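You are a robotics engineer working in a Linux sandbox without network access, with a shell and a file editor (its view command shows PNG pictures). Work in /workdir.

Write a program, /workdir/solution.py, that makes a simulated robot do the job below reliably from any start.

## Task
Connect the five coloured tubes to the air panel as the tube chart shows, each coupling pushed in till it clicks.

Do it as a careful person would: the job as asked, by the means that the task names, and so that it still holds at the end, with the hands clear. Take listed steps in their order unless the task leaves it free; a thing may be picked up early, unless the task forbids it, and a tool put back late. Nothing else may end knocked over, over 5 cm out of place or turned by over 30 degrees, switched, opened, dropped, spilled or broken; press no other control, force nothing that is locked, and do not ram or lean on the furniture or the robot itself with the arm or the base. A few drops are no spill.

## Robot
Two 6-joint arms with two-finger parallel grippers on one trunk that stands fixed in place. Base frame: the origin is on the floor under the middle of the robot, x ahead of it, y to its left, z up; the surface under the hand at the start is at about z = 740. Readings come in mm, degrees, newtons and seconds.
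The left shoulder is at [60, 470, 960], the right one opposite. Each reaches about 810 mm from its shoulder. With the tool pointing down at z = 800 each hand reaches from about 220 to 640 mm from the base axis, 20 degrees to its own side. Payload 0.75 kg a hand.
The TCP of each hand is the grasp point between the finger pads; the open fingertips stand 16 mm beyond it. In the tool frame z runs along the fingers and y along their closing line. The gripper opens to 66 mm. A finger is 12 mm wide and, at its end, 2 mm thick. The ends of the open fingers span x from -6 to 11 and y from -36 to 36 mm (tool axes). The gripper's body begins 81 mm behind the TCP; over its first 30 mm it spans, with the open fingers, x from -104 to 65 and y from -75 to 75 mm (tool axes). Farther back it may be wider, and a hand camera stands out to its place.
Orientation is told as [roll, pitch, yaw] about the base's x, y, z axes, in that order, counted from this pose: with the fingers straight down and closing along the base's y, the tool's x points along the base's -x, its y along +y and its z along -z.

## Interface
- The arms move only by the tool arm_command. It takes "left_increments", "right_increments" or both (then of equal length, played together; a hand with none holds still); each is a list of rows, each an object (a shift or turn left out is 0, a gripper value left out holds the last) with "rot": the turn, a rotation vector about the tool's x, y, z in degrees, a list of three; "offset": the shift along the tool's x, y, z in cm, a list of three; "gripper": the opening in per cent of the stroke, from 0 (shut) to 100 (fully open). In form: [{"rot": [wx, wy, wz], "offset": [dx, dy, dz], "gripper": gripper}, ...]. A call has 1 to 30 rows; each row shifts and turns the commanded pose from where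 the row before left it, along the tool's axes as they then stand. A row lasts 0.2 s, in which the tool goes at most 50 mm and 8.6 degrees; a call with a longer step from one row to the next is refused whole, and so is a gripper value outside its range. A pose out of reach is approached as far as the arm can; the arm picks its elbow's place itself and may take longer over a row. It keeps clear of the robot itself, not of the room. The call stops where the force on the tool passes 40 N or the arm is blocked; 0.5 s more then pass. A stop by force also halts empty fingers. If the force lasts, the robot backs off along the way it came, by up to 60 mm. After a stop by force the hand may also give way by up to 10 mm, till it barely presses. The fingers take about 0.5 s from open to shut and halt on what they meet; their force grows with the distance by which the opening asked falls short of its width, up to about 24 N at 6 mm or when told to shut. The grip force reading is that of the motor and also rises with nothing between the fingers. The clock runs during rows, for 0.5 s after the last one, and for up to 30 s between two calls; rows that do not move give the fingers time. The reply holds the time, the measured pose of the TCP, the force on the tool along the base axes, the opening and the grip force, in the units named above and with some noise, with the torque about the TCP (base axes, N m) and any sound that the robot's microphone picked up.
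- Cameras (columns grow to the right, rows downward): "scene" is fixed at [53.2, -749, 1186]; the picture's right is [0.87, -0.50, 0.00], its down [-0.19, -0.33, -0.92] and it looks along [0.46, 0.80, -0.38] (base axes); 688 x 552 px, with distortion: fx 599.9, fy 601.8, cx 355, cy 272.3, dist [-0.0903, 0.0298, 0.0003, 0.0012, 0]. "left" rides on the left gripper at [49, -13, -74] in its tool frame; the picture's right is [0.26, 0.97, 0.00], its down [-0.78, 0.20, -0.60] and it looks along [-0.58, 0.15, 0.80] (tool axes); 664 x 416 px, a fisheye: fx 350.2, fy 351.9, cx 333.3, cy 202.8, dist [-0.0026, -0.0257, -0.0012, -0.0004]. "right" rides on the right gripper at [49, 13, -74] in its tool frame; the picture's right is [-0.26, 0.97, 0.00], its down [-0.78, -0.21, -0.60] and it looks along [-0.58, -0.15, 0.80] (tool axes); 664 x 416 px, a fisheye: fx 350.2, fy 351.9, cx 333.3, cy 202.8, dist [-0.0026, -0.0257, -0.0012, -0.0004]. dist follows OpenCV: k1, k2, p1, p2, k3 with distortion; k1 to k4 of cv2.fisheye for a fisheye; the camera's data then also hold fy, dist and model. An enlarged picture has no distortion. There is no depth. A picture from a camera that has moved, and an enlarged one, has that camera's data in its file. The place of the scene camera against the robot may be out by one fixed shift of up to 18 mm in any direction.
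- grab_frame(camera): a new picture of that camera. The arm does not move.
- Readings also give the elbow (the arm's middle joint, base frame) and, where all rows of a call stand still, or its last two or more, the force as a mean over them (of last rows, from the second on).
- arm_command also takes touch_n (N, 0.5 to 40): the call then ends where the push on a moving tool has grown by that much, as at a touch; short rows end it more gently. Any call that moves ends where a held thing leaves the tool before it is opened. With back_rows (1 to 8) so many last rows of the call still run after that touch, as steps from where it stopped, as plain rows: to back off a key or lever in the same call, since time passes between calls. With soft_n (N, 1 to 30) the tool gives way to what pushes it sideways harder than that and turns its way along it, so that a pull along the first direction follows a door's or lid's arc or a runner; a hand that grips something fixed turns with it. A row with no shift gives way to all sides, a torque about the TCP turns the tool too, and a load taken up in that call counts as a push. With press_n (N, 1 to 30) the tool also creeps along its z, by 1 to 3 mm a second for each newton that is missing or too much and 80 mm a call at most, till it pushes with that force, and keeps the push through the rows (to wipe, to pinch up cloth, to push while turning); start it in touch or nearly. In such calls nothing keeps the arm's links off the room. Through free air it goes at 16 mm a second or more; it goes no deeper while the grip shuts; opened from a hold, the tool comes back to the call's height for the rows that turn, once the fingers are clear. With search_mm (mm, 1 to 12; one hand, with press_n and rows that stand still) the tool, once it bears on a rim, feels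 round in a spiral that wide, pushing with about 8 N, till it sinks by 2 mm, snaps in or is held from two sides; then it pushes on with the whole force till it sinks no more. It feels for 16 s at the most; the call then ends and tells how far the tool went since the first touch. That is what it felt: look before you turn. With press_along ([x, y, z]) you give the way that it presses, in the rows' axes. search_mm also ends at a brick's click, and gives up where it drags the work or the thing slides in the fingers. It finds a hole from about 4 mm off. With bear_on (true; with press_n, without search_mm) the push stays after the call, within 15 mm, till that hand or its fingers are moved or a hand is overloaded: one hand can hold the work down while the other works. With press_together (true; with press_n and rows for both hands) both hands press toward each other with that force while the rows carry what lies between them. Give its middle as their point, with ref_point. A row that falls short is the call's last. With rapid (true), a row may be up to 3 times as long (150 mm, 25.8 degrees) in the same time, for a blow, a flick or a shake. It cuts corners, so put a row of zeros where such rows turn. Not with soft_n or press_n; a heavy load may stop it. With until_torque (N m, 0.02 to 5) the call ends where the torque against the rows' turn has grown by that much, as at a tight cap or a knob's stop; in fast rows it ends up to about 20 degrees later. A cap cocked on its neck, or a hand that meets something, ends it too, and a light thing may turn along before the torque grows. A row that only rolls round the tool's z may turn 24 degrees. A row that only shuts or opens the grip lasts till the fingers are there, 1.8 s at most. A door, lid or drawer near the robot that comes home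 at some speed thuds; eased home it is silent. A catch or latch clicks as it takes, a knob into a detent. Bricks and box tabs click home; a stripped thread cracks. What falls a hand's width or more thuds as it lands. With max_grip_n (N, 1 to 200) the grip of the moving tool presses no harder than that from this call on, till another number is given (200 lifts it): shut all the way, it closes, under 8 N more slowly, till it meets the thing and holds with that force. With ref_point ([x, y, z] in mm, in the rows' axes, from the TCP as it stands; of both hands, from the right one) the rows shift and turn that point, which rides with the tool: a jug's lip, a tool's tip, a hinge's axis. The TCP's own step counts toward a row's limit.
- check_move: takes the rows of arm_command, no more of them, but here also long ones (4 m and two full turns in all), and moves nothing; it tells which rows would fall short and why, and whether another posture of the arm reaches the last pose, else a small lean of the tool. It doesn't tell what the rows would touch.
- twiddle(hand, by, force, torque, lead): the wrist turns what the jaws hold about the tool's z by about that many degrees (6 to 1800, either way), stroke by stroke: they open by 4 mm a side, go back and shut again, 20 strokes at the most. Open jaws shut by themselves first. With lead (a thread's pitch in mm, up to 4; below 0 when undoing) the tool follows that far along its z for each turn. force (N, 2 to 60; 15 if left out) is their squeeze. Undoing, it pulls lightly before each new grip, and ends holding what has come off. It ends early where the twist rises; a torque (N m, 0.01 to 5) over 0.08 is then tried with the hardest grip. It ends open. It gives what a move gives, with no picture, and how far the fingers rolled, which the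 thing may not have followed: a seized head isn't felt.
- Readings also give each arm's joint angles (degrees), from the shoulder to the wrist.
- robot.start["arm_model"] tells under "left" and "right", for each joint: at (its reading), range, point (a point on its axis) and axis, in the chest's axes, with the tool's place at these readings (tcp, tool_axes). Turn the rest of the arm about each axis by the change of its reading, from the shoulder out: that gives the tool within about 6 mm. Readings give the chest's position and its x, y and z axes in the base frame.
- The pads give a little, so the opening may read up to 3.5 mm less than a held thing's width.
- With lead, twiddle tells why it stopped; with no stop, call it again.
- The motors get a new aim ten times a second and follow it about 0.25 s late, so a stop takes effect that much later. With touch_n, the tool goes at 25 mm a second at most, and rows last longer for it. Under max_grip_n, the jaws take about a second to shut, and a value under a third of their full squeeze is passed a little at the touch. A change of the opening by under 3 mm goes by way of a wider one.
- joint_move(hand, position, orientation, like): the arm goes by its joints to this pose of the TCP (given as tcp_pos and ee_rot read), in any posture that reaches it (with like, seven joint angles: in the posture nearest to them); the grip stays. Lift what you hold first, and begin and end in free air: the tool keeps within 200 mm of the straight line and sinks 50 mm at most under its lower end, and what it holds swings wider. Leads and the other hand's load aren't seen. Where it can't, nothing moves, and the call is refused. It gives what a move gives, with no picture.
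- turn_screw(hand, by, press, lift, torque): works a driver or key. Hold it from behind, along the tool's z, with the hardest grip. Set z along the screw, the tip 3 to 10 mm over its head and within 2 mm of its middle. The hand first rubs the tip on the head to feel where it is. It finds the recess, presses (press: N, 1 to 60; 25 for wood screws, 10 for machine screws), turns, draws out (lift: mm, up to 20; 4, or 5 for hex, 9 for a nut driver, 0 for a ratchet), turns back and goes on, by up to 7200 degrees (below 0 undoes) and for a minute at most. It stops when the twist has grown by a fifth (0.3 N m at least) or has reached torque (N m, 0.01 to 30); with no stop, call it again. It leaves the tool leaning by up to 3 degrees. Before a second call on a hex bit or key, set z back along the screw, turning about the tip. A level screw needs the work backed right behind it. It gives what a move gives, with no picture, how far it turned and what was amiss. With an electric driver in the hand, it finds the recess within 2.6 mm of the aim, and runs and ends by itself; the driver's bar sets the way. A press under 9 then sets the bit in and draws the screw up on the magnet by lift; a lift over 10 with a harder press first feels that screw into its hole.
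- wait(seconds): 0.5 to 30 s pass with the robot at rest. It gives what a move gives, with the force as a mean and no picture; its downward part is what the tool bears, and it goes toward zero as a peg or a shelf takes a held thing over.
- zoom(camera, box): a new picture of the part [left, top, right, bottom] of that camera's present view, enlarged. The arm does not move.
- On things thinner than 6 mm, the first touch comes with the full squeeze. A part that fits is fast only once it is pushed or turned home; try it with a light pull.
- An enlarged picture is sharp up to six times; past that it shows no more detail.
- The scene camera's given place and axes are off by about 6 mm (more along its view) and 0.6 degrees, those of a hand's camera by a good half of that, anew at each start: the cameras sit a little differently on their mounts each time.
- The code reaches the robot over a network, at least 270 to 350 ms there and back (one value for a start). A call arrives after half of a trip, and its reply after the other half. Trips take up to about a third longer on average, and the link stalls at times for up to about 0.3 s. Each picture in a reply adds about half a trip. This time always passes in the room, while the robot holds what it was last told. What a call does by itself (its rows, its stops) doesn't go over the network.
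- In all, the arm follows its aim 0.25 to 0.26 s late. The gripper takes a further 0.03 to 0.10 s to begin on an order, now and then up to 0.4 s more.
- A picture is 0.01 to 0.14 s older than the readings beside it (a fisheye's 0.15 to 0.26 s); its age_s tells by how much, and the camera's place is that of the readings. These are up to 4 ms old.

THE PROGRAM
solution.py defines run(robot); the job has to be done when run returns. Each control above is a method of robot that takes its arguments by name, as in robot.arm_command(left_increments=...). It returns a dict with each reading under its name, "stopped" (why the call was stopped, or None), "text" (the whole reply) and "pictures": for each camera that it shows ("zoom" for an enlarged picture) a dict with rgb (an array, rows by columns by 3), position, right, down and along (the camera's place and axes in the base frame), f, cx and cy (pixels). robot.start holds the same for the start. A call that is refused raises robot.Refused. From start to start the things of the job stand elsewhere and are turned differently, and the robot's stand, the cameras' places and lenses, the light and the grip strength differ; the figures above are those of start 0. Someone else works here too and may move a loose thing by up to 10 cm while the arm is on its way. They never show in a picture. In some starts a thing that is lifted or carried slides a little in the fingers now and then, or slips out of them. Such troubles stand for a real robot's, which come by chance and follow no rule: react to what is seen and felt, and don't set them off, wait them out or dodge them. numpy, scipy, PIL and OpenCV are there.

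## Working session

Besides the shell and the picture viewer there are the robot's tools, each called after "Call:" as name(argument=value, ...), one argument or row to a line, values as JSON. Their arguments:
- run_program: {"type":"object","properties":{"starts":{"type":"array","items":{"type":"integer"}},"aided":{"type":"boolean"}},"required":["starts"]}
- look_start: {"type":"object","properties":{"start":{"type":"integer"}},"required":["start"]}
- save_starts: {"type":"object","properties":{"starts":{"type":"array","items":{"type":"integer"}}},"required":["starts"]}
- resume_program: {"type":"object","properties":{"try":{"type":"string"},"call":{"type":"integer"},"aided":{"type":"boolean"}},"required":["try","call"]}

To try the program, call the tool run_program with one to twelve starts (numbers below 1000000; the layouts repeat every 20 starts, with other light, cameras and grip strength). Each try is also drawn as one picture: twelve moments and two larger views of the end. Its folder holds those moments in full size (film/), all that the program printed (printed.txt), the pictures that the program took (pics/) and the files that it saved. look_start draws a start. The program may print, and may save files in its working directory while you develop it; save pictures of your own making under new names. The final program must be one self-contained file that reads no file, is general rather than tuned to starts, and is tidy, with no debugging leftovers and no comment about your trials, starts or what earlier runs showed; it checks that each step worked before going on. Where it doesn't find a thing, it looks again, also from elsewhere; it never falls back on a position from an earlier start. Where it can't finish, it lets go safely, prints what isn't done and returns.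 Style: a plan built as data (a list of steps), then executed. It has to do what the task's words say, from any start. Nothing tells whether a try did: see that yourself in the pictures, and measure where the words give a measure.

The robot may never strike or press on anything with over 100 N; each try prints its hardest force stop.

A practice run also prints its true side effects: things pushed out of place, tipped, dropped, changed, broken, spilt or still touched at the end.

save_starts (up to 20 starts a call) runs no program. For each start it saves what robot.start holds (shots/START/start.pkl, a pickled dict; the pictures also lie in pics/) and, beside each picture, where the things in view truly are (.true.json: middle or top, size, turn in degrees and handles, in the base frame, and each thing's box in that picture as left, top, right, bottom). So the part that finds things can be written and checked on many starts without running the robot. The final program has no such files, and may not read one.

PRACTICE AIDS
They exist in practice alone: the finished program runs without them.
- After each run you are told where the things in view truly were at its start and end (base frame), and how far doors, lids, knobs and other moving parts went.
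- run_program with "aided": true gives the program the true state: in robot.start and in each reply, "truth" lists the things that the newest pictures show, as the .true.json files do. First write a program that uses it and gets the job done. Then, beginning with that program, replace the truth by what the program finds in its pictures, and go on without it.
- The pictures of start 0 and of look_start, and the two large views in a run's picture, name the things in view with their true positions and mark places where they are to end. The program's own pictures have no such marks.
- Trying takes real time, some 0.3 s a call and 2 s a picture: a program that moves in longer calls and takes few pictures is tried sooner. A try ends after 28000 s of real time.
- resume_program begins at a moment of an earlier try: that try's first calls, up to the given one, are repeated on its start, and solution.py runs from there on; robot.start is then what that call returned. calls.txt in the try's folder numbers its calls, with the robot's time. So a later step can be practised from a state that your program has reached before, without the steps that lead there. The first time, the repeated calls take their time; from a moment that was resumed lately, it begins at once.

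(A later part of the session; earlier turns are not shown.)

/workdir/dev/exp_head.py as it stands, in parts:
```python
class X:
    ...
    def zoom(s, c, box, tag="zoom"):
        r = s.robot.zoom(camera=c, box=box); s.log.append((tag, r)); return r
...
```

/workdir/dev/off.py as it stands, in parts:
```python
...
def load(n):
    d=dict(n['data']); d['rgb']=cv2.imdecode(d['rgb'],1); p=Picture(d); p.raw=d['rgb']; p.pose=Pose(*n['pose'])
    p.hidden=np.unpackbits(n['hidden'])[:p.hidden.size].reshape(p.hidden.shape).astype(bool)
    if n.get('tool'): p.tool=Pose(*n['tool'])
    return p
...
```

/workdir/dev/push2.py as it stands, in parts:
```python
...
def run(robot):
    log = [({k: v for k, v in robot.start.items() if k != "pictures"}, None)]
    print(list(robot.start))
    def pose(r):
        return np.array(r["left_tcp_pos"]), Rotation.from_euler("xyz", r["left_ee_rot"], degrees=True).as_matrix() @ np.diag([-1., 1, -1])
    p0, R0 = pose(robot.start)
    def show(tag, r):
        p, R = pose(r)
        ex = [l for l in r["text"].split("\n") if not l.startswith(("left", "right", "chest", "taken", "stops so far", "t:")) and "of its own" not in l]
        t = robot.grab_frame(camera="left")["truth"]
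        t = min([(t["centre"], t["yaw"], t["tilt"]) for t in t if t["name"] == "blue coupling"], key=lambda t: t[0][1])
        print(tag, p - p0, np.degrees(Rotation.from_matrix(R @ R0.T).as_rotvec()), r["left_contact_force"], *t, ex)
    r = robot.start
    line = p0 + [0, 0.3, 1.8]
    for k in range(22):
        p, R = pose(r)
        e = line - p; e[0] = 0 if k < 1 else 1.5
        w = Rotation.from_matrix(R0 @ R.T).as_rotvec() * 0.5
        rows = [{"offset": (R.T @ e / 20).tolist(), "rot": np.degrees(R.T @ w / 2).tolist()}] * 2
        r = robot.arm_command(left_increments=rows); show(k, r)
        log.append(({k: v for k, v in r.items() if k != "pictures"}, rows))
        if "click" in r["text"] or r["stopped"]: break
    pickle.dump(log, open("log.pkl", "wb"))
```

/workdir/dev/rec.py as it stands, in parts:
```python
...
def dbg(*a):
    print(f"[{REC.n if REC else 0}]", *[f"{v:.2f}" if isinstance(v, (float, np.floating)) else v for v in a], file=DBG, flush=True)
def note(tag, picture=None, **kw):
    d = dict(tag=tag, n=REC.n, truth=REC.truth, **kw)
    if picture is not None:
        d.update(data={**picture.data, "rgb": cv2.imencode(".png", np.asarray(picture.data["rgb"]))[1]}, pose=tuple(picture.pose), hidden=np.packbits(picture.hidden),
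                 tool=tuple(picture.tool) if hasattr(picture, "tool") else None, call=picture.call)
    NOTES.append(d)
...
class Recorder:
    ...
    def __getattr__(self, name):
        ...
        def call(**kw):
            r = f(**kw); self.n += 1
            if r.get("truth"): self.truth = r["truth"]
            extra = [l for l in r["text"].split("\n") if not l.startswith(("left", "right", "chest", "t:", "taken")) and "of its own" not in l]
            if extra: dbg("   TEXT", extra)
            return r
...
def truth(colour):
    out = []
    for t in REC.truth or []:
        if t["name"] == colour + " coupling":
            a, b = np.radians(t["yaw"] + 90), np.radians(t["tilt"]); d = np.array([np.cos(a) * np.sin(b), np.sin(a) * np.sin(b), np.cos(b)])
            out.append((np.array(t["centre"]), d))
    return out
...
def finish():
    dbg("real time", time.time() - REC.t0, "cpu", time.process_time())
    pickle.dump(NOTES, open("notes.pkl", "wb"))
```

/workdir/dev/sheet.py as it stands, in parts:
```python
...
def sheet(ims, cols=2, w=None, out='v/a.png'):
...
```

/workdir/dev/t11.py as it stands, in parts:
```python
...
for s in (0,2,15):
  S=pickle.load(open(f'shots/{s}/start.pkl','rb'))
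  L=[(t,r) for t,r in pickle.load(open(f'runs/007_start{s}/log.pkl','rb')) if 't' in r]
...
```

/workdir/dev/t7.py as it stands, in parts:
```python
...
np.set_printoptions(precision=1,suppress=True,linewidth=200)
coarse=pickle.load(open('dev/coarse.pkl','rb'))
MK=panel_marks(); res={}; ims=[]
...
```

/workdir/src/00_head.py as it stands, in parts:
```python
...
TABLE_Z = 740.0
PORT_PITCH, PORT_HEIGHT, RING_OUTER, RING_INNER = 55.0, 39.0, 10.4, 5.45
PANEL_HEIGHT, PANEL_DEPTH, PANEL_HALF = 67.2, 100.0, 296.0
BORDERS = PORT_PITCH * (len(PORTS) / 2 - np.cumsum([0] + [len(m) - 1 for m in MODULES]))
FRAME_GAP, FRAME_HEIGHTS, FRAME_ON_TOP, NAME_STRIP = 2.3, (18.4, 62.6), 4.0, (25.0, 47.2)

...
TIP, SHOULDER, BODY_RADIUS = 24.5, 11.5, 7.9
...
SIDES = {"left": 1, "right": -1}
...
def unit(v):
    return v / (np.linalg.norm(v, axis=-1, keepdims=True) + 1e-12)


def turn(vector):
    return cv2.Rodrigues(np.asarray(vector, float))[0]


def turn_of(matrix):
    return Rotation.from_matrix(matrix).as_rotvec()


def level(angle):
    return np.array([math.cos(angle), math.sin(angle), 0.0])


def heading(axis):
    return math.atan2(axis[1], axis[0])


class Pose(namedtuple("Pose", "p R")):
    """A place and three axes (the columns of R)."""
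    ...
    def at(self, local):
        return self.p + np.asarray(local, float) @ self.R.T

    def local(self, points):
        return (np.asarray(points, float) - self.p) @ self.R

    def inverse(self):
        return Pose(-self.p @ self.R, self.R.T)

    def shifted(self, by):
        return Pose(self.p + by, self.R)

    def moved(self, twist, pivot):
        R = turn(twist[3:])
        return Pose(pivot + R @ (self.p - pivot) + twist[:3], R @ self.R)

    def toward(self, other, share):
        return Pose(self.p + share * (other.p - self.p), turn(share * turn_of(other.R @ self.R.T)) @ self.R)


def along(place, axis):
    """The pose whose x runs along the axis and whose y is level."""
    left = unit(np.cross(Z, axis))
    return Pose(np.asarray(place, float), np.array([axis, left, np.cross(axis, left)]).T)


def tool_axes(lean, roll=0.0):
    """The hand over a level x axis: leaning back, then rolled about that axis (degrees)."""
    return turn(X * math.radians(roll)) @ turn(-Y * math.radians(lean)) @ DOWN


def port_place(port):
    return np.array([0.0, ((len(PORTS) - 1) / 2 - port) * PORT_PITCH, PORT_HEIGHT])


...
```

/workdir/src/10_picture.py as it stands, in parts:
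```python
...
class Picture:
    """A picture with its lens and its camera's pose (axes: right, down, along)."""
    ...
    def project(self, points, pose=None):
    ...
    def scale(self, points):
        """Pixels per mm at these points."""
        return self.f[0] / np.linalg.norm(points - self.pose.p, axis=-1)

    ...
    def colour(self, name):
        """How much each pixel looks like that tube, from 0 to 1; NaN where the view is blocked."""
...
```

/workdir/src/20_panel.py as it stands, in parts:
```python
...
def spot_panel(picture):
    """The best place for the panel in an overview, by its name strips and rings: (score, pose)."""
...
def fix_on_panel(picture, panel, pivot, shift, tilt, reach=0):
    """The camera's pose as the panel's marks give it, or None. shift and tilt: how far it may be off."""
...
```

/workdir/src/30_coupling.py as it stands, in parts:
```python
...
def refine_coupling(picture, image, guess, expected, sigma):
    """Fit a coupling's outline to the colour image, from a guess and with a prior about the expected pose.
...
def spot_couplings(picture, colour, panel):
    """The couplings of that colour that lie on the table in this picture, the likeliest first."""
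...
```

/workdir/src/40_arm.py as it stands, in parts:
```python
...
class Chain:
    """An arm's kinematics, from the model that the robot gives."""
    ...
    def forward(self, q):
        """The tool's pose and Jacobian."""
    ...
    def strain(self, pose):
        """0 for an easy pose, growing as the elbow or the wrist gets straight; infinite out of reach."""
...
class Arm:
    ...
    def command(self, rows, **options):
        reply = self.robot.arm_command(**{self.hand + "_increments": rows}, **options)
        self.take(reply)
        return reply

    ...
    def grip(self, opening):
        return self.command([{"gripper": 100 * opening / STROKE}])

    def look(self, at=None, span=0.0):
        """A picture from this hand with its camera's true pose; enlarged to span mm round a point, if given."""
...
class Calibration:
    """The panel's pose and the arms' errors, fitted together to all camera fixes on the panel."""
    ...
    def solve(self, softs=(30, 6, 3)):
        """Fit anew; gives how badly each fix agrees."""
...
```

```bash
cd /workdir && cat > dev/t12.py <<'EOF'
import sys; sys.path.insert(0,'dev'); from off import *
np.set_printoptions(precision=2,suppress=True,linewidth=220)
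log=pickle.load(open(f'runs/{sys.argv[1]}/log.pkl','rb'))
st=log[0][0]; ch=Chain(st,'left')
def pose(r): return Pose(np.array(r["left_tcp_pos"]), Rotation.from_euler("xyz", r["left_ee_rot"], degrees=True).as_matrix() @ DOWN)
q=ch.inverse(pose(st),np.radians(st['left_joint angles'])[ch.joints]); cmd=pose(st); qc=q
D=[];T=[]
for r,rows in log[1:]:
    for row in rows: cmd=cmd@Pose(np.array(row['offset'])*10,turn(np.radians(row['rot'])))
    q=ch.inverse(pose(r),q); qc=ch.inverse(cmd,qc); J=ch.forward(q)[1]
    tau=J[:3].T@np.array(r['left_contact_force'])/1000+J[3:].T@np.array(r['left_wrist_torque'])
    print(cmd.p-pose(r).p,np.degrees(qc-q),tau, np.degrees(q)); D.append(qc-q);T.append(tau)
D=np.array(D);T=np.array(T)
for j in range(6): 
    a=np.polyfit(D[:,j],-T[:,j],1); print(j,a,np.std(-T[:,j]-np.polyval(a,D[:,j])))
EOF
python3 dev/t12.py 010_start0; sed -i 's/range(22)/range(40)/; s/else 1.5/else 2.5/' dev/push2.py; cp dev/push2.py solution.py
```

```text
[-0.3  0.5  1.3] [-0.02 -0.24  0.2   0.05  0.03 -0.07] [-0.36  1.13  1.9   0.16  0.83 -0.02] [ 45.83  45.66  78.87 -33.39  31.45  73.44]
[1.2 0.7 2.8] [-0.13 -0.3   0.02  0.08  0.09 -0.02] [-0.    0.2   1.02  0.12  0.45  0.  ] [ 45.78  45.68  78.82 -33.09  31.55  72.9 ]
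[2.2  1.61 3.5 ] [-0.25 -0.41  0.18 -0.18 -0.12  0.3 ] [-0.1   1.3   1.5   0.14  0.51 -0.04] [ 45.78  45.76  78.42 -32.63  31.89  72.35]
[3.59 2.62 4.01] [-0.38 -0.46  0.26 -0.59 -0.29  0.24] [1.2  2.15 1.94 0.51 0.56 0.03] [ 45.73  45.76  78.32 -32.28  31.95  72.45]
[4.68 3.73 4.52] [-0.57 -0.52  0.28 -0.42 -0.36 -0.12] [1.26 1.52 1.13 0.45 0.21 0.06] [ 45.76  45.8   78.33 -32.68  31.87  72.79]
[5.77 4.33 5.03] [-0.69 -0.54  0.21 -0.35 -0.38 -0.01] [ 0.63  1.47  1.73  0.32  0.67 -0.02] [ 45.7   45.78  78.39 -32.75  31.79  72.45]
[6.96 4.84 5.64] [-0.79 -0.52  0.09 -0.43 -0.34  0.31] [ 1.16  0.58  1.02  0.28  0.38 -0.01] [ 45.64  45.8   78.36 -32.6   31.73  72.02]
[8.05 5.47 6.26] [-0.89 -0.53 -0.02 -0.44 -0.27  0.37] [1.57 2.81 2.32 0.61 0.55 0.01] [ 45.6   45.84  78.29 -32.55  31.69  72.02]
[9.13 6.3  6.87] [-1.03 -0.51 -0.24 -0.13 -0.02 -0.18] [1.53 1.66 1.51 0.49 0.37 0.05] [ 45.6   45.86  78.32 -32.83  31.51  72.59]
[10.41  6.92  7.48] [-1.06 -0.46 -0.39 -0.6   0.14  0.5 ] [1.58 0.71 1.65 0.42 0.58 0.  ] [ 45.47  45.85  78.25 -32.16  31.49  71.59]
[11.59  7.56  8.  ] [-1.1  -0.41 -0.54 -0.99  0.31  0.87] [ 1.65  1.11  2.67  0.54  1.02 -0.02] [ 45.41  45.87  78.16 -31.88  31.51  71.38]
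[12.87  8.4   8.22] [-1.26 -0.36 -0.7  -0.8   0.38  0.2 ] [1.73 2.8  3.08 0.77 0.84 0.06] [ 45.49  45.9   78.09 -32.3   31.62  72.29]
[14.25  9.43  8.55] [-1.45 -0.35 -0.78 -0.65  0.35 -0.03] [ 1.46  2.95  3.8   0.69  1.28 -0.04] [ 45.55  45.97  77.98 -32.48  31.75  72.29]
[14.52 10.06  8.68] [-1.48 -0.39 -0.71 -0.84  0.33  0.27] [ 1.54  2.6   3.18  0.66  1.05 -0.02] [ 45.41  46.04  77.78 -32.23  31.8   71.76]
[15.6 10.9  9. ] [-1.61 -0.35 -0.88 -0.67  0.48  0.17] [1.01 2.76 3.13 0.65 1.02 0.04] [ 45.4   46.11  77.73 -32.36  31.71  71.76]
[16.77 11.84  9.33] [-1.77 -0.34 -0.97 -0.54  0.5  -0.06] [ 1.85  3.34  4.02  0.83  1.27 -0.01] [ 45.4   46.18  77.6  -32.36  31.81  71.83]
[17.74 12.69  9.55] [-1.88 -0.36 -0.94 -0.72  0.4   0.16] [ 1.94  3.46  4.27  0.86  1.39 -0.01] [ 45.34  46.24  77.39 -32.03  31.99  71.38]
[18.71 13.54  9.68] [-2.04 -0.4  -0.84 -0.7   0.14  0.05] [ 2.3   2.96  3.92  0.88  1.26 -0.02] [ 45.34  46.34  77.14 -32.03  32.25  71.43]
[19.88 14.58  9.81] [-2.25 -0.44 -0.74 -0.59 -0.15 -0.29] [ 2.77  2.87  4.51  1.01  1.57 -0.01] [ 45.37  46.44  76.95 -32.07  32.43  71.63]
[21.05 15.53  9.93] [-2.39 -0.48 -0.62 -0.83 -0.44 -0.04] [2.75 1.75 3.84 0.93 1.51 0.02] [ 45.3   46.48  76.82 -31.74  32.52  71.12]
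[22.12 16.47  9.96] [-2.52 -0.46 -0.6  -0.98 -0.57  0.05] [2.98 2.28 4.33 1.11 1.76 0.09] [ 45.25  46.48  76.81 -31.63  32.41  70.97]
[23.29 17.42 10.09] [-2.7  -0.46 -0.63 -0.85 -0.68 -0.12] [3.27 2.38 4.32 1.1  1.65 0.06] [ 45.25  46.51  76.8  -31.82  32.35  71.13]
0 [63.1  -0.12] 0.36788475392388637
1 [-96.37  -2.75] 0.9107046694384106
2 [135.03  -1.87] 0.620245039300694
3 [44.37 -0.19] 0.18658967925538333
4 [-0.16 -0.94] 0.4559928010501528
5 [ 2.03 -0.01] 0.035026725073253925
```

Call:
resume_program(
  try="008_start0",
  call=74,
  aided=true,
)

```text
start 0: the program ran to its end; ended at 180 s after 72 calls; force stops 1, the hardest at 40 N; side effects: al blue tube b is still touched; picture: runs/011_start0/film.png
truly, at the start (base frame, mm): blue tube middle [387.0, 95.0, 744.0]; blue coupling middle [491.0, 128.0, 748.0], turned -94.0 degrees; blue coupling middle [485.0, 48.0, 748.0], turned -94.0 degrees; yellow tube middle [300.0, -130.0, 745.0]; yellow coupling middle [383.0, -56.0, 748.0], turned -70.0 degrees; yellow coupling middle [409.0, -136.0, 749.0], turned -72.0 degrees; green tube middle [402.0, 328.0, 744.0]; green coupling middle [509.0, 308.0, 748.0], turned -122.0 degrees; green coupling middle [466.0, 240.0, 748.0], turned -122.0 degrees; red tube middle [333.0, -274.0, 744.0]; red coupling middle [440.0, -295.0, 748.0], turned -123.0 degrees; red coupling middle [397.0, -362.0, 748.0], turned -123.0 degrees; black tube middle [394.0, -121.0, 744.0]; black coupling middle [497.0, -86.0, 748.0], turned -93.0 degrees; black coupling middle [494.0, -166.0, 748.0], turned -93.0 degrees
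truly, at the end (base frame, mm): blue tube middle [429.0, 118.0, 758.0]; blue coupling middle [520.0, 172.0, 748.0], turned -84.0 degrees; blue coupling middle [538.0, 87.0, 780.0], turned -90.0 degrees; yellow tube middle [300.0, -130.0, 745.0]; yellow coupling middle [383.0, -56.0, 748.0], turned -70.0 degrees; yellow coupling middle [409.0, -136.0, 749.0], turned -72.0 degrees; green tube middle [402.0, 328.0, 744.0]; green coupling middle [509.0, 308.0, 748.0], turned -122.0 degrees; green coupling middle [466.0, 240.0, 748.0], turned -122.0 degrees; red tube middle [333.0, -274.0, 744.0]; red coupling middle [440.0, -295.0, 748.0], turned -123.0 degrees; red coupling middle [397.0, -362.0, 748.0], turned -123.0 degrees; black tube middle [394.0, -121.0, 744.0]; black coupling middle [497.0, -86.0, 748.0], turned -93.0 degrees; black coupling middle [494.0, -166.0, 748.0], turned -93.0 degrees; tube chart middle [806.0, -18.0, 903.0], turned -96.0 degrees
779.0] -90.0 91 []
10 [ 7.8 -0.7  1. ] [-0.2  0.7 -0.2] [-15.1, 8.9, 0.7] [534.0, 87.0, 780.0] -89.0 91 []
11 [ 8.2 -0.8  1. ] [0.  0.5 0.1] [-14.9, 7.3, 0.3] [534.0, 87.0, 779.0] -89.0 91 []
12 [ 9.5 -0.8  0.9] [ 0.5  0.  -0.2] [-14.2, 5.3, -0.3] [536.0, 87.0, 779.0] -90.0 92 []
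13 [11.5 -0.8  0.8] [ 0.  -0.  -0.2] [-11.5, 4.8, -1.8] [538.0, 87.0, 779.0] -90.0 92 ['heard: snap']
14 [12.2 -0.9  0.9] [ 0.1  0.2 -0.3] [-15.7, 6.8, -1.9] [538.0, 87.0, 780.0] -90.0 91 []
15 [12.3 -0.9  0.9] [ 0.1  0.4 -0.3] [-18.0, 8.3, 0.1] [538.0, 87.0, 780.0] -90.0 91 []
16 [12.4 -0.9  1. ] [ 0.2  0.5 -0.3] [-19.1, 10.3, 0.4] [538.0, 87.0, 780.0] -89.0 91 []
17 [12.5 -1.2  1. ] [0.  0.4 0.1] [-22.7, 10.3, 3.0] [538.0, 87.0, 780.0] -89.0 91 []
18 [12.7 -1.4  1.1] [ 0.2  0.2 -0. ] [-23.5, 9.2, 2.6] [538.0, 87.0, 780.0] -89.0 91 []
19 [13.  -1.3  1.2] [ 0.4  0.1 -0.2] [-24.9, 11.0, 3.9] [538.0, 87.0, 780.0] -89.0 91 []
20 [13.5 -1.2  0.9] [ 0.2  0.4 -0.4] [-26.0, 12.1, 5.0] [538.0, 87.0, 780.0] -89.0 91 []
21 [14.  -1.3  0.8] [-0.1  0.5 -0.3] [-23.9, 8.1, 0.3] [538.0, 87.0, 780.0] -89.0 91 []
22 [14.3 -1.3  0.8] [-0.   0.4 -0.4] [-26.6, 12.0, 3.4] [538.0, 87.0, 780.0] -89.0 91 []
23 [15.  -1.1  1.1] [-0.   0.2 -0.3] [-27.4, 12.6, 1.4] [539.0, 87.0, 780.0] -90.0 90 []
24 [15.9 -1.   1. ] [ 0.1  0.2 -0.4] [-29.4, 11.8, 1.4] [539.0, 87.0, 780.0] -90.0 90 []
25 [16.4 -1.   0.9] [ 0.1  0.1 -0.3] [-29.1, 12.1, -0.4] [539.0, 87.0, 780.0] -90.0 90 []
26 [17.2 -1.   0.8] [ 0.2  0.2 -0.5] [-30.1, 12.4, -0.7] [539.0, 87.0, 780.0] -90.0 90 []
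27 [17.5 -1.   0.8] [ 0.1  0.4 -0.4] [-30.0, 11.3, -0.7] [539.0, 87.0, 780.0] -90.0 90 []
28 [18.9 -1.1  0.7] [ 0.1  0.3 -0.3] [-29.9, 11.4, -3.1] [539.0, 87.0, 780.0] -90.0 90 []
29 [20.1 -1.2  1.1] [ 0.1  0.2 -0.2] [-27.4, 8.8, -3.5] [539.0, 87.0, 780.0] -90.0 90 []
30 [20.6 -1.1  1.1] [ 0.1  0.1 -0.4] [-29.2, 9.9, -3.2] [539.0, 87.0, 780.0] -90.0 90 []
31 [21.8 -1.3  1. ] [ 0.  -0.  -0.3] [-28.7, 9.3, -3.0] [539.0, 88.0, 780.0] -90.0 90 []
32 [23.1 -1.1  1.1] [ 0.2  0.2 -0.4] [-31.7, 10.6, -3.7] [539.0, 88.0, 780.0] -90.0 90 []
33 [23.9 -1.   1.3] [ 0.1  0.2 -0.2] [-30.7, 9.6, -4.9] [539.0, 88.0, 780.0] -90.0 90 []
34 [24.3 -1.1  1.3] [ 0.1  0.3 -0.2] [-35.4, 13.3, -1.5] [539.0, 88.0, 780.0] -90.0 90 []
35 [24.5 -0.4  1.4] [ 0.2  0.5 -0. ] [-6.2, 4.8, 5.6] [538.0, 87.0, 780.0] -90.0 90 ['stopped in row 2 (left hand): the force on the tool passed its limit at 40 N (the readings are from after the stop); the commanded pose is now the measured one']
```

```bash
cd /workdir && python3 dev/t12.py 011_start0 | cut -c1-200; head -14 runs/011_start0/printed.txt | cut -c1-200; python3 - <<'EOF'
import pickle
log=pickle.load(open('/workdir/runs/011_start0/log.pkl','rb'))
print(log[14][0]['text']); print({k:v for k,v in log[14][0].items() if k not in('text','truth')})
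print(log[0][0]['arm_model']['left'])
EOF
```

```text
[-0.3  0.5  1.3] [-0.02 -0.24  0.2   0.05  0.03 -0.07] [-0.36  1.13  1.9   0.16  0.83 -0.02] [ 45.83  45.66  78.87 -33.39  31.45  73.44]
[1.5 1.2 2. ] [-0.16 -0.22  0.08 -0.2  -0.01  0.13] [ 0.21  1.36  2.3   0.28  0.97 -0.04] [ 45.73  45.72  78.52 -32.65  31.71  72.52]
[3.3  2.11 2.61] [-0.35 -0.24  0.09 -0.41 -0.25  0.2 ] [ 0.36  1.59  2.42  0.37  0.95 -0.  ] [ 45.69  45.86  78.15 -32.32  32.01  72.15]
[4.69 2.82 3.43] [-0.53 -0.32  0.11 -0.34 -0.45  0.21] [0.49 1.25 2.43 0.42 1.17 0.01] [ 45.63  46.02  77.9  -32.38  32.14  71.94]
[6.78 3.64 4.14] [-0.68 -0.23 -0.16 -0.5  -0.33  0.13] [ 0.93  1.38  3.05  0.48  1.41 -0.02] [ 45.53  46.    77.9  -32.08  31.94  71.79]
[7.56 4.56 4.87] [-0.77 -0.34 -0.03 -0.75 -0.44  0.33] [0.59 1.77 3.26 0.52 1.46 0.02] [ 45.4   46.22  77.47 -31.82  32.07  71.39]
[8.94 5.79 5.6 ] [-1.01 -0.41 -0.07 -0.4  -0.49 -0.18] [1.85 1.85 2.73 0.73 1.02 0.05] [ 45.4   46.38  77.22 -32.15  32.13  71.7 ]
[11.12  6.91  6.43] [-1.27 -0.38 -0.31 -0.08 -0.45 -0.35] [1.77 0.66 2.72 0.6  1.28 0.04] [ 45.38  46.41  77.2  -32.22  32.09  71.39]
[13.4   7.85  7.45] [-1.44 -0.32 -0.57 -0.26 -0.35 -0.22] [1.2  1.7  3.73 0.64 1.72 0.02] [ 45.27  46.42  77.16 -31.72  32.04  70.9 ]
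[15.46  9.01  8.48] [-1.56 -0.27 -0.83 -0.63 -0.12 -0.24] [1.69 2.73 4.89 0.9  2.05 0.05] [ 45.17  46.44  77.08 -31.25  31.9   70.77]
[17.02 10.06  9.33] [-1.63 -0.34 -0.68 -1.55 -0.36  0.46] [1.66 2.51 5.46 0.97 2.48 0.08] [ 45.04  46.58  76.61 -30.43  32.32  69.93]
[19.08 11.21 10.2 ] [-1.89 -0.39 -0.69 -1.48 -0.64  0.09] [2.31 2.5  5.13 1.07 2.17 0.1 ] [ 45.14  46.71  76.41 -30.97  32.59  70.5 ]
[20.23 12.35 11.18] [-2.2  -0.56 -0.58 -0.76 -0.94 -0.32] [2.9  2.81 4.96 1.19 2.04 0.08] [ 45.21  46.92  76.15 -31.85  32.75  70.78]
[20.68 13.51 12.23] [-2.25 -0.64 -0.69 -0.7  -0.55 -0.51] [2.09 3.35 4.74 0.98 1.92 0.04] [ 44.94  47.    76.07 -31.51  32.2   70.52]
[22.43 14.78 13.19] [-2.4  -0.68 -0.74 -0.97 -0.58 -0.21] [2.92 3.97 6.03 1.22 2.31 0.01] [ 44.83  47.12  75.72 -30.85  32.42  69.67]
[24.76 16.06 14.16] [-2.61 -0.69 -0.79 -1.31 -0.78  0.01] [3.08 3.17 6.18 1.27 2.58 0.04] [ 44.8   47.2   75.47 -30.41  32.72  69.27]
[27.09 17.34 15.04] [-2.82 -0.69 -0.84 -1.7  -1.    0.34] [2.53 3.42 6.86 1.27 3.08 0.05] [ 44.78  47.23  75.33 -30.15  32.89  68.93]
[29.41 18.93 15.92] [-3.12 -0.71 -0.94 -1.56 -1.14 -0.28] [3.96 2.28 6.79 1.46 3.09 0.03] [ 44.85  47.28  75.3  -30.54  32.9   69.72]
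[31.63 20.71 16.71] [-3.46 -0.77 -0.97 -1.24 -1.38 -0.69] [4.6  2.72 7.09 1.72 3.23 0.13] [ 44.92  47.33  75.22 -30.91  32.99  69.89]
[33.75 22.4  17.4 ] [-3.78 -0.81 -0.99 -0.97 -1.63 -0.86] [4.33 2.29 7.36 1.62 3.54 0.07] [ 44.92  47.35  75.17 -31.01  33.03  69.69]
[35.66 23.99 18.37] [-3.92 -0.84 -0.99 -1.59 -1.69 -0.22] [4.24 1.96 7.57 1.55 3.83 0.03] [ 44.72  47.39  75.07 -30.15  32.88  68.76]
[37.55 25.71 19.46] [-4.07 -0.86 -1.09 -1.99 -1.57 -0.18] [5.28 4.12 7.82 1.9  3.3  0.11] [ 44.63  47.41  75.06 -29.91  32.66  68.83]
[39.63 27.43 20.57] [-4.29 -0.88 -1.23 -2.13 -1.51 -0.05] [4.51 2.92 8.16 1.7  3.87 0.07] [ 44.62  47.43  75.04 -30.02  32.63  68.73]
[41.29 28.96 21.38] [-4.52 -0.89 -1.39 -1.9  -1.43 -0.38] [4.55 4.24 9.11 1.89 4.06 0.11] [ 44.62  47.45  75.01 -30.41  32.61  69.1 ]
[42.78 30.39 22.3 ] [-4.68 -0.92 -1.46 -2.   -1.4  -0.18] [5.66 4.3  9.3  2.14 3.97 0.17] [ 44.53  47.57  74.79 -30.22  32.67  68.68]
[44.65 31.83 23.32] [-4.92 -0.92 -1.68 -1.71 -1.31 -0.55] [5.47 5.41 9.92 2.1  4.11 0.08] [ 44.54  47.64  74.69 -30.44  32.7   68.92]
[46.22 33.28 24.44] [-5.09 -1.   -1.67 -1.89 -1.41 -0.16] [ 5.7   5.77 10.33  2.15  4.31  0.06] [ 44.45  47.79  74.35 -30.02  32.92  68.21]
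[48.26 34.76 25.56] [-5.27 -1.03 -1.73 -2.24 -1.52  0.04] [ 6.12  5.79 10.22  2.18  4.32  0.04] [ 44.39  47.86  74.15 -29.6   33.08  67.97]
[49.2  36.34 26.8 ] [-5.41 -1.18 -1.66 -2.33 -1.5   0.1 ] [ 6.08  7.09 10.87  2.32  4.29  0.08] [ 44.3   48.02  73.89 -29.63  33.04  67.96]
[50.32 38.02 27.63] [-5.6  -1.28 -1.59 -2.26 -1.58 -0.05] [ 6.19  6.92 10.02  2.34  3.94  0.15] [ 44.26  48.15  73.58 -29.7   33.18  68.  ]
[52.16 39.6  28.47] [-5.81 -1.23 -1.86 -2.1  -1.39 -0.12] [ 6.4   7.07 10.57  2.32  4.21  0.08] [ 44.2   48.15  73.62 -29.74  33.01  67.81]
[53.3 41.4 29.4] [-6.02 -1.31 -1.92 -1.81 -1.29 -0.52] [ 6.44  6.81 10.21  2.39  4.03  0.16] [ 44.16  48.33  73.34 -29.85  33.03  67.99]
[54.31 43.   30.23] [-6.16 -1.45 -1.71 -2.13 -1.53 -0.09] [ 7.13  7.58 11.25  2.45  4.37  0.03] [ 44.01  48.53  72.8  -29.19  33.43  67.09]
[55.84 44.51 30.86] [-6.35 -1.45 -1.8  -2.09 -1.57 -0.27] [ 7.23  8.13 11.26  2.54  4.23  0.05] [ 43.95  48.6   72.63 -29.13  33.49  67.13]
[57.78 46.12 31.51] [-6.59 -1.46 -1.81 -2.21 -1.81 -0.27] [ 7.28  6.98 11.9   2.59  4.93  0.05] [ 43.93  48.71  72.34 -28.9   33.77  66.89]
[59.92 47.02 32.06] [-6.77 -1.41 -1.88 -2.51 -2.19 -0.19] [ 0.1  -2.24  0.44  0.01  0.78  0.01] [ 43.86  48.73  72.2  -28.57  34.06  66.64]
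0 [54.63 -0.38] 1.2316453991709417
1 [234.78  -0.42] 1.6879962292868738
2 [232.8  -2.7] 1.8162729243766276
3 [44.43 -0.35] 0.4938846463578606
4 [94.01 -1.16] 0.8469393338997382
5 [ 3.37 -0.05] 0.044969852268288764
['stopped', 'text', 't', 'left_tcp_pos', 'left_ee_rot', 'left_contact_force', 'left_wrist_torque', 'left_grip_width', 'left_grasp_force', 'left_joint angles', 'left_elbow', 'right_tcp_pos', 'right_ee_
0 [ 0.3 -0.2  0.5] [0. 0. 0.] [-3.6, 4.0, -0.5] [526.0, 87.0, 779.0] -89.0 91 []
1 [ 1.  -0.4  1.1] [ 0.1  0.2 -0.1] [-5.1, 4.0, -0.5] [527.0, 87.0, 779.0] -90.0 92 []
2 [ 1.7 -0.6  1.2] [ 0.1  0.3 -0.1] [-5.3, 3.8, -0.9] [528.0, 87.0, 779.0] -90.0 91 []
3 [ 2.8 -0.4  1. ] [ 0.3  0.2 -0.2] [-5.9, 3.8, 0.2] [529.0, 87.0, 779.0] -90.0 92 []
4 [ 3.2 -0.5  1.1] [ 0.1  0.3 -0.1] [-8.3, 4.9, 0.5] [529.0, 87.0, 779.0] -90.0 91 []
5 [ 4.9 -0.6  1.1] [ 0.1  0.3 -0.1] [-7.9, 5.3, -0.2] [531.0, 87.0, 779.0] -90.0 91 []
6 [ 6.  -0.9  1.1] [ 0.1  0.1 -0. ] [-7.4, 2.0, -0.8] [532.0, 87.0, 779.0] -90.0 92 []
7 [ 6.3 -0.8  1. ] [ 0.3  0.  -0.3] [-9.7, 4.1, 1.8] [532.0, 87.0, 779.0] -90.0 92 []
8 [ 6.5 -0.6  0.8] [ 0.2  0.2 -0.4] [-10.3, 5.9, 0.6] [533.0, 87.0, 779.0] -90.0 92 []
9 [ 6.9 -0.8  0.8] [-0.2  0.4 -0.2] [-12.8, 7.0, -0.5] [533.0, 87.0, 779.0] -90.0 91 []
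10 [ 7.8 -0.7  1. ] [-0.2  0.7 -0.2] [-15.1, 8.9, 0.7] [534.0, 87.0, 780.0] -89.0 91 []
11 [ 8.2 -0.8  1. ] [0.  0.5 0.1] [-14.9, 7.3, 0.3] [534.0, 87.0, 779.0] -89.0 91 []
12 [ 9.5 -0.8  0.9] [ 0.5  0.  -0.2] [-14.2, 5.3, -0.3] [536.0, 87.0, 779.0] -90.0 92 []
t: 139.1
left_tcp_pos: [526.5, 83.2, 789.1]
left_ee_rot: [-10.1, -31.2, 5.2]
left_contact_force: [-11.5, 4.8, -1.8]
left_wrist_torque: [0.17, 0.25, 0.12]
left_grip_width: 14.8
left_grasp_force: 24.3
left_joint angles: [45.0, 47.0, 0.0, 76.1, -31.5, 32.2, 70.5]
left_elbow: [244.2, 285.9, 1121.0]
right_tcp_pos: [325.4, -401.9, 1003.6]
right_ee_rot: [2.0, 0.6, 2.7]
right_contact_force: [-0.6, 0.1, -1.2]
right_wrist_torque: [-0.01, 0.02, 0.01]
right_grip_width: 65.9
right_grasp_force: 0.0
right_joint angles: [12.9, -14.7, 0.0, 116.7, 2.2, 78.3, 9.7]
right_elbow: [41.9, -474.0, 1264.8]
left joints allow a turn about the tool's z of: [240.0, -100.0]
chest position: [-0.2, 0.2, 960.0]
chest axes: [[1.0, 0.0, 0.0001], [0.0, 1.0, -0.0001], [-0.0001, 0.0001, 1.0]]
heard: snap
stops so far: 1, the hardest at 40 N
{'stopped': None, 't': 139.1, 'left_tcp_pos': [526.5, 83.2, 789.1], 'left_ee_rot': [-10.1, -31.2, 5.2], 'left_contact_force': [-11.5, 4.8, -1.8], 'left_wrist_torque': [0.17, 0.25, 0.12], 'left_grip_width': 14.8, 'left_grasp_force': 24.3, 'left_joint angles': [45.0, 47.0, 0.0, 76.1, -31.5, 32.2, 70.5], 'left_elbow': [244.2, 285.9, 1121.0], 'right_tcp_pos': [325.4, -401.9, 1003.6], 'right_ee_rot': [2.0, 0.6, 2.7], 'right_contact_force': [-0.6, 0.1, -1.2], 'right_wrist_torque': [-0.01, 0.02, 0.01], 'right_grip_width': 65.9, 'right_grasp_force': 0.0, 'right_joint angles': [12.9, -14.7, 0.0, 116.7, 2.2, 78.3, 9.7], 'right_elbow': [41.9, -474.0, 1264.8], "left joints allow a turn about the tool's z of": [240.0, -100.0], 'chest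 position': [-0.2, 0.2, 960.0], 'chest axes': [[1.0, 0.0, 0.0001], [0.0, 1.0, -0.0001], [-0.0001, 0.0001, 1.0]], 'heard': 'snap', 'stops so far': '1, the hardest at 40 N'}
{'at': [61.05, 20.62, 0.0, 59.11, 0.08, 101.27, 60.81], 'range': [[-175.0, 175.0], [-104.0, 70.0], [0.0, 0.0], [2.0, 178.0], [-175.0, 175.0], [-105.0, 126.0], [-175.0, 175.0]], 'point': [[60.0, 470.0, -48.1], [60.0, 470.0, 0.0], [60.0, 470.0, 0.0], [138.1, 328.8, 259.8], [233.4, 156.6, 295.5], [281.0, 70.5, 313.3], [280.0, 72.0, 208.6]], 'axis': [[0.0, 0.0, -1.0], [0.875, 0.4841, 0.0], [0.0, 0.0, 0.0], [0.875, 0.4841, 0.0], [-0.4764, 0.861, -0.1783], [0.8751, 0.4839, -0.0013], [0.0096, -0.0147, 0.9998]], 'slides': [False, False, False, False, False, False, False], 'tcp': [279.2, 73.4, 113.6], 'tool_axes': [[-1.0, 0.0035, 0.0089], [0.0037, 0.9999, 0.0147], [-0.0088, 0.0147, -0.9999]]}
```

```bash
cd /workdir && cat > dev/t13.py <<'EOF'
import sys; sys.path.insert(0,'dev'); from off import *
import json
co=pickle.load(open('dev/coarse.pkl','rb')); print(type(co), co[0] if not isinstance(co,dict) else list(co.items())[0])
ims=[]
COL=dict(red=(0,0,220),green=(0,160,0),blue=(230,80,0),yellow=(0,200,230),black=(20,20,20))
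for s in range(20):
    st=pickle.load(open(f'shots/{s}/start.pkl','rb')); p=Picture(st['pictures']['scene'])
    sc,panel=spot_panel(p)
    T={}
    for f in glob.glob(f'shots/{s}/pics/*.true.json')+glob.glob(f'shots/{s}/*.true.json'):
        j=json.load(open(f)); j=j if isinstance(j,list) else j.get('things',j)
        for t in j: T[(t['name'],tuple(t.get('centre',t.get('top'))))]=t
    k=0.42; im=np.full((int(460*k),int(1100*k),3),235,np.uint8)
    px=lambda q:(int((520-q[1])*k),int((640-q[0])*k))
    cv2.line(im,px(panel.at([0,296,0])),px(panel.at([0,-296,0])),(90,90,90),2)
    cv2.line(im,px([200,0]),px([640,0]),(200,200,200),1)
    for c,ports in CHART.items():
        for n in ports: cv2.circle(im,px(panel.at(port_place(PORTS.index(n))+[12,0,0])),4,COL[c],-1)
        cs=[t for (n,_),t in T.items() if n==c+' coupling']; tb=[t for (n,_),t in T.items() if n==c+' tube']
        pts=[]
        for t in cs:
            a=np.radians(t['yaw']+90); d=level(a); ce=np.array(t['centre'])
            if tb and d@(ce-np.array(tb[0]['centre']))<0: d=-d
            cv2.line(im,px(ce-16*d),px(ce+14*d),COL[c],6); pts.append((ce-24*d,d))
        if len(pts)==2:
            (a,da),(b,db)=pts; u=np.linspace(0,1,30)[:,None]; L=205
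            cur=(1-u)**3*a+3*u*(1-u)**2*(a-L*da)+3*u*u*(1-u)*(b-L*db)+u**3*b
            cv2.polylines(im,[np.array([px(q) for q in cur])],False,COL[c],2)
    cv2.putText(im,str(s),(4,16),0,0.55,(0,0,0),2); cv2.rectangle(im,(0,0),im.shape[1::-1],(0,0,0),1); ims.append(im)
sheet(ims,4)
EOF
python3 dev/t13.py
```

```text
<class 'dict'> (0, [(np.float32(18.338041), array([540., -62.]), 0), (np.float32(13.151843), array([588.,  35.]), 0), (np.float32(10.698223), array([524., -44.]), 4)])
```

View /workdir/v/a.png

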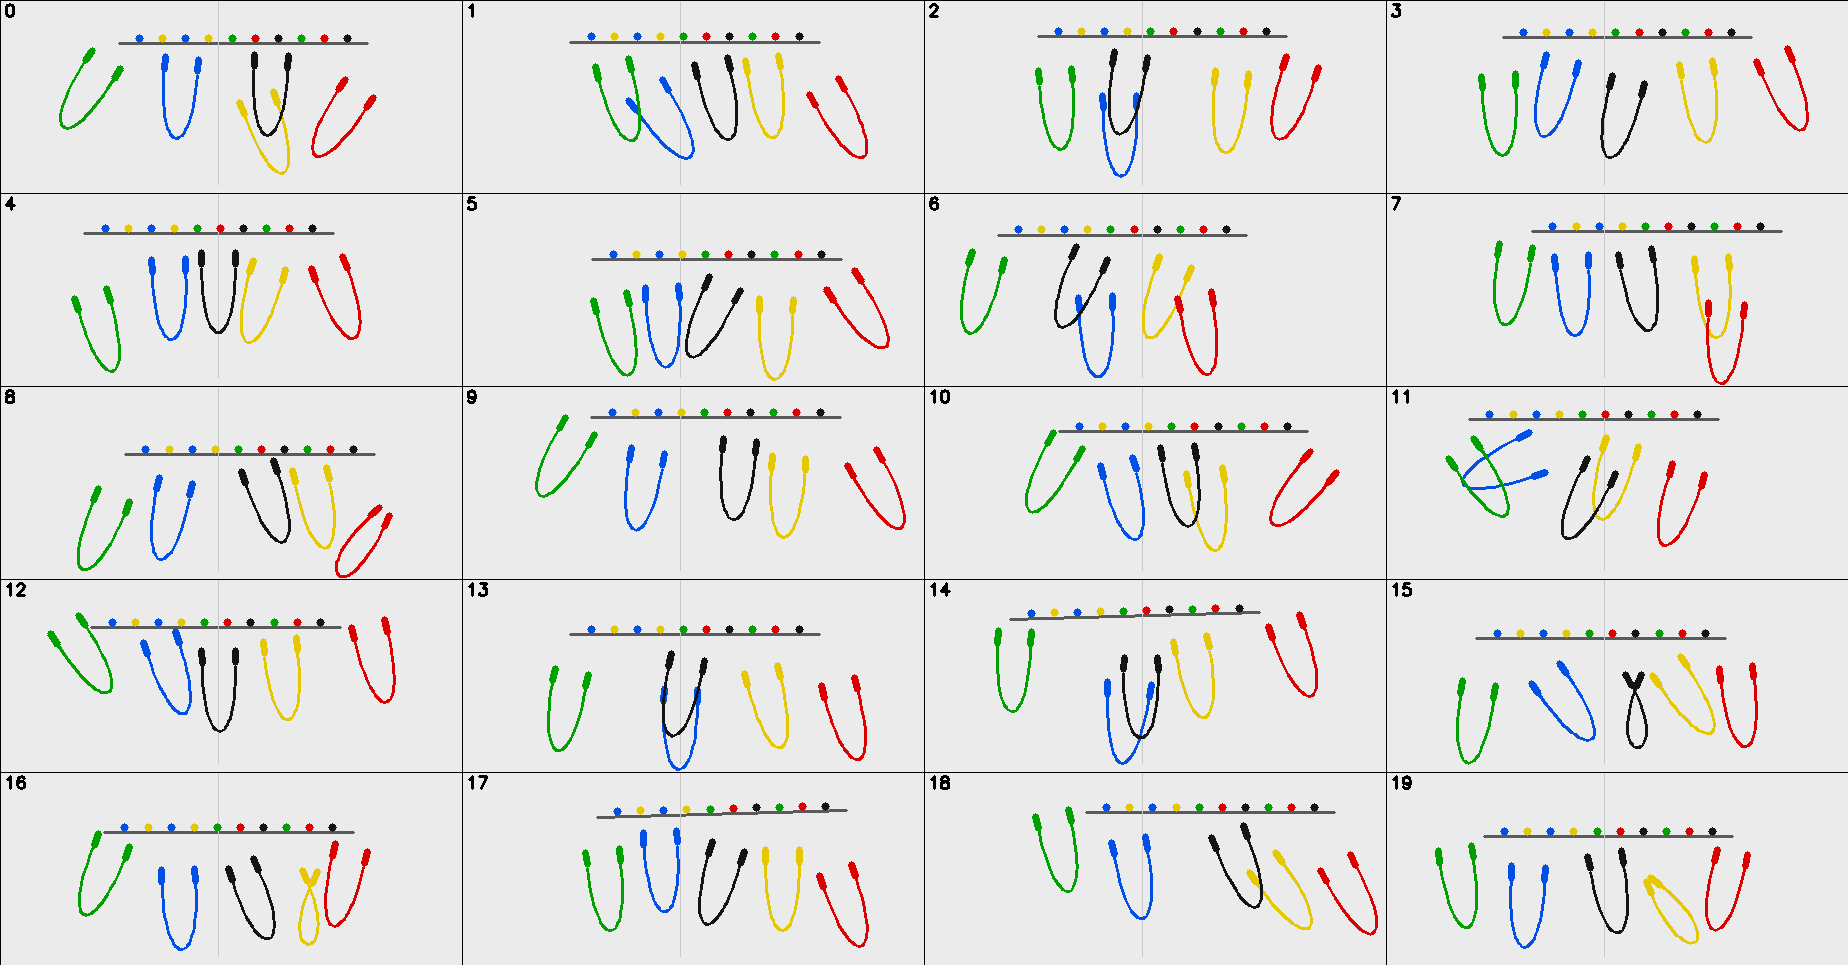

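```bash
cd /workdir && sed -i 's/PORT_PITCH, PORT_HEIGHT, RING_OUTER, RING_INNER = 55.0, 39.0/PORT_PITCH, PORT_HEIGHT, RING_OUTER, RING_INNER = 55.0, 40.0/; s/^PANEL_HEIGHT, PANEL_DEPTH, PANEL_HALF = 67.2/PANEL_HEIGHT, PANEL_DEPTH, PANEL_HALF = 68.2/; s/2.3, (18.4, 62.6), 4.0/2.3, (19.4, 63.6), 4.0/' src/00_head.py && sed -i 's/"chest", "t:", "taken"))/"chest", "t:", "taken", "stops so far"))/' dev/rec.py && cat > dev/exp2.py <<'EOF'

def calibrate(robot):
    arms = [Arm(robot, h) for h in SIDES]
    score, panel = spot_panel(Picture(robot.start["pictures"]["scene"]))
    dbg("panel", score, panel.p)
    cal = Calibration(arms, panel)
    for arm in arms: arm.go(Pose(np.array([330, arm.side * 400, 1000.]), tool_axes(0)))
    for arm in arms:
        s = arm.side
        for k, (y, dist, lean, roll, yaw) in enumerate([(120, 190, 10, 0, 0), (200, 110, 5, -15, 10), (150, 125, 30, 5, 30), (60, 100, 28, 22, -5), (10, 170, 20, 5, 30), (170, 150, 15, 15, -30)]):
            T = cal.panel.at([0, np.clip(s * y - cal.panel.p[1], -190, 190), PORT_HEIGHT])
            while True:
                R = turn(Z * math.radians(-s * yaw)) @ tool_axes(lean, -s * roll)
                p = T - dist * R @ unit(-arm.mount.p)
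                if np.isfinite(arm.chain.strain(Pose(p, R))) or lean < 0: break
                if np.linalg.norm(p - 200 * R[:, 2] - arm.chain.shoulder) > 500: T[1] += s * 10
                else: lean -= 3
            arm.go(Pose(p, R)); e = arm.pose.p - p
            pic = arm.look()
            if k == 0:
                for d in (-55, 55):
                    fix = fix_on_panel(pic, cal.panel.shifted(Y * d), pic.tool.p, 12, 3, 26); dbg("  alt", d, fix and fix[3:])
            fix = fix_on_panel(pic, cal.panel, pic.tool.p, *((12, 3, 26) if k == 0 else (5, 2, 12)))
            note("cal", pic, panel=tuple(cal.panel), width=arm.width, hand=arm.hand)
            if fix and fix.marks > 100:
                d = fix.pivot - pic.tool.p
                cal.add(arm, pic.q, fix); m = cal.solve()
                dbg(arm.hand, "ctl", e, "fix", d, np.degrees(turn_of(fix.pose.R @ pic.pose.R.T)), fix[3:], m.max(), np.degrees(arm.band))
            else: dbg(arm.hand, "no fix")
        dbg(np.degrees(arm.errors[:8]), arm.errors[8:11], cal.panel.p)
        arm.go(Pose(np.array([330, arm.side * 400, 1000.]), tool_axes(0)))
    return arms, cal

def scene_zoom(robot, at, span, tag, **kw):
    whole = Picture(robot.start["pictures"]["scene"])
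    half = span / 2 * whole.scale(at); m = np.clip(whole.project(at), half, whole.size - 1 - half)
    pic = Picture(robot.zoom(camera="scene", box=[round(v) for v in (*(m - half), *(m + half))])["pictures"]["zoom"])
    note(tag, pic, **kw)

def pick(arm, cal, colour, which, lean):
    arm.robot.grab_frame(camera="scene")
    c, d = sorted(truth(colour), key=lambda t: -t[0][1])[which]
    d = unit(d * [1, 1, 0]) * np.sign(d[0])
    frame = along(c, d); R = frame.R @ tool_axes(lean)
    depth = (16 * math.cos(math.radians(lean)) + 6 * math.sin(math.radians(lean)) - 7) / math.cos(math.radians(lean))
    grasp = Pose(c - depth * R[:, 2], R)
    pre = grasp.shifted(-60 * R[:, 2])
    arm.go(pre.shifted(Z * 40), pre, opening=66)
    pic = arm.look(); note("pre", pic, colour=colour, panel=tuple(cal.panel), width=arm.width, hand=arm.hand)
    for k in spot_couplings(pic, colour, cal.panel): dbg("  spot", k.place - c, math.degrees(heading(k.axis) - heading(d)), k.score)
    pic = arm.look(c, 90); note("prezoom", pic, colour=colour, panel=tuple(cal.panel), width=arm.width, hand=arm.hand)
    arm.go(grasp.shifted(-20 * R[:, 2]), opening=27, step=15); dbg("  near", arm.pose.p - (grasp.p - 20 * R[:, 2]))
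    arm.go(grasp, step=5); dbg("  down", arm.pose.p - grasp.p, arm.reply[arm.hand + "_contact_force"])
    arm.grip(0); dbg("  width", arm.width, arm.reply[arm.hand + "_grasp_force"])
    held = arm.pose.inverse() @ frame
    return Pose(held.p * [1, 0, 1], held.R)

STIFF = np.array([65, 260, 280, 70, 145, 20]) * 1000.0
def insert(arm, cal, colour, held, port, roll, pull=0):
    panel = cal.panel; target = panel.at(port_place(port)); inward = panel.R[:, 0]
    def goal(gap, up=0.0):
        R = panel.R @ tool_axes(math.degrees(math.atan2(held.R[2, 0], -held.R[0, 0])), roll)
        return Pose(target - inward * (gap + TIP) + Z * up - R @ held.p, R)
    arm.go(goal(60, 60), goal(50), goal(25), step=20)
    pic = arm.look(arm.pose.at(held.at([12, 0, 0])), 85)
    exp = pic.tool @ held
    pose, found = refine_coupling(pic, pic.colour(colour), exp, exp, (4, 1.5, 3, 0.15, 0.02))
    t = min(truth(colour), key=lambda t: np.linalg.norm(t[0] - exp.p))
    note("held", pic, colour=colour, held=tuple(held), panel=tuple(cal.panel), port=port, width=arm.width, hand=arm.hand)
    new = pic.tool.inverse() @ pose
    dbg("  held", new.p, "vs exp", new.p - held.p, "pitch", math.degrees(math.asin(pose.R[2, 0])), math.degrees(math.asin(t[1][2])), "err", pose.p - t[0], found)
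    held = new
    fix = fix_on_panel(pic, panel, target, 1.5, 0.3)
    dbg("  port", (fix.pivot - target, fix[3:]) if fix else None)
    if fix: target = 2 * target - fix.pivot
    def state():
        tip = (arm.pose @ held).at(X * TIP) - target
        return tip, arm.reply[arm.hand + "_contact_force"]
    for gap in (14, 7, 2):
        arm.go(goal(gap), step=4); dbg("  gap", gap, *state())
    cmd = arm.chain.forward(arm.q + arm.play * arm.band)[0]
    def step(twist, n=2):
        nonlocal cmd
        new = cmd.moved(twist, cmd.p); rows = []
        for k in range(n):
            g = cmd.toward(new, 1 / (n - k)); ch = cmd.inverse() @ g; cmd = g
            rows.append({"offset": (ch.p / 10).tolist(), "rot": np.degrees(turn_of(ch.R)).tolist()})
        return arm.command(rows)
    J = arm.chain.forward(arm.q)[1]; give = J @ (J[:3].T @ inward / STIFF); dbg("  give", give[:3] * 10, np.degrees(give[3:]) * 10)
    for k in range(25):
        depth = state()[0] @ inward; g = goal(-depth)
        twist = np.r_[g.p - arm.pose.p, 0.5 * turn_of(g.R @ arm.pose.R.T)] * 0.8 + np.r_[inward * 1.2, 0, 0, 0] + give * (1.2 if depth > 0.5 else 0)
        r = step(twist); dbg("   push", *state())
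        if r.get("heard") or r["stopped"]: break
    here = arm.chain.forward(arm.q)[0]
    step(np.r_[here.p - cmd.p, turn_of(here.R @ cmd.R.T)], 4); dbg("   relaxed", *state())
    for k in range(pull):
        step(-give * 3); dbg("   pull", *state(), arm.width)
    if pull:
        pic = arm.look(arm.pose.p, 85); dbg("  truth", truth(colour))
        here = arm.chain.forward(arm.q)[0]
        step(np.r_[here.p - cmd.p, turn_of(here.R @ cmd.R.T)], 4); dbg("   relaxed", *state())
    arm.play[:] = 0
    arm.grip(28)
    arm.go(arm.pose.shifted(-45 * arm.pose.R[:, 2]), step=15)
    arm.go(arm.pose.shifted(15 * Z - 60 * X), opening=66)
    pic = arm.look(); note("after", pic, colour=colour, panel=tuple(cal.panel), width=arm.width, hand=arm.hand)
    dbg("  after", [(panel.local(c), math.degrees(heading(d))) for c, d in truth(colour)], port_place(port))

def run(robot):
    robot = Recorder(robot)
    try:
        (left, right), cal = calibrate(robot)
        for yaw, opening in ((60, 66), (60, 15), (-30, 15)):
            right.go(Pose(np.array([353, -223, 1000.]), turn(Z * math.radians(yaw)) @ tool_axes(0)), opening=opening); right.grip(opening)
            scene_zoom(robot, right.pose.at([0, 0, -50]), 260, "hand", pose_=tuple(right.pose), width=right.width)
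            note("own", right.look(), width=right.width, hand="right")
        for which, port in ((1, 9), (0, 6)):
            held = pick(right, cal, "black", which, 22)
            right.go(right.pose.shifted(-60 * right.pose.R[:, 2]))
            if which:
                for k in range(3):
                    right.go(right.pose.shifted(Z * 50)); scene_zoom(robot, right.pose.p - [70, 0, 50], 400, "hang"); dbg("hang", right.pose.p, truth("black"))
            insert(right, cal, "black", held, port, 0, pull=6 * which)
        for which, port in ((1, 8), (0, 5)):
            held = pick(right, cal, "red", which, 24)
            right.go(right.pose.shifted(-60 * right.pose.R[:, 2]))
            if which: right.go(right.pose.shifted(Z * 100)); right.go(Pose(cal.panel.at(port_place(port) + [-90, 0, 130]), right.pose.R))
            insert(right, cal, "red", held, port, 0 if which else 10)
    finally:
        finish()
EOF
cat src/[0-4]*.py dev/rec.py dev/exp2.py > solution.py
```

```text
(no output)
```

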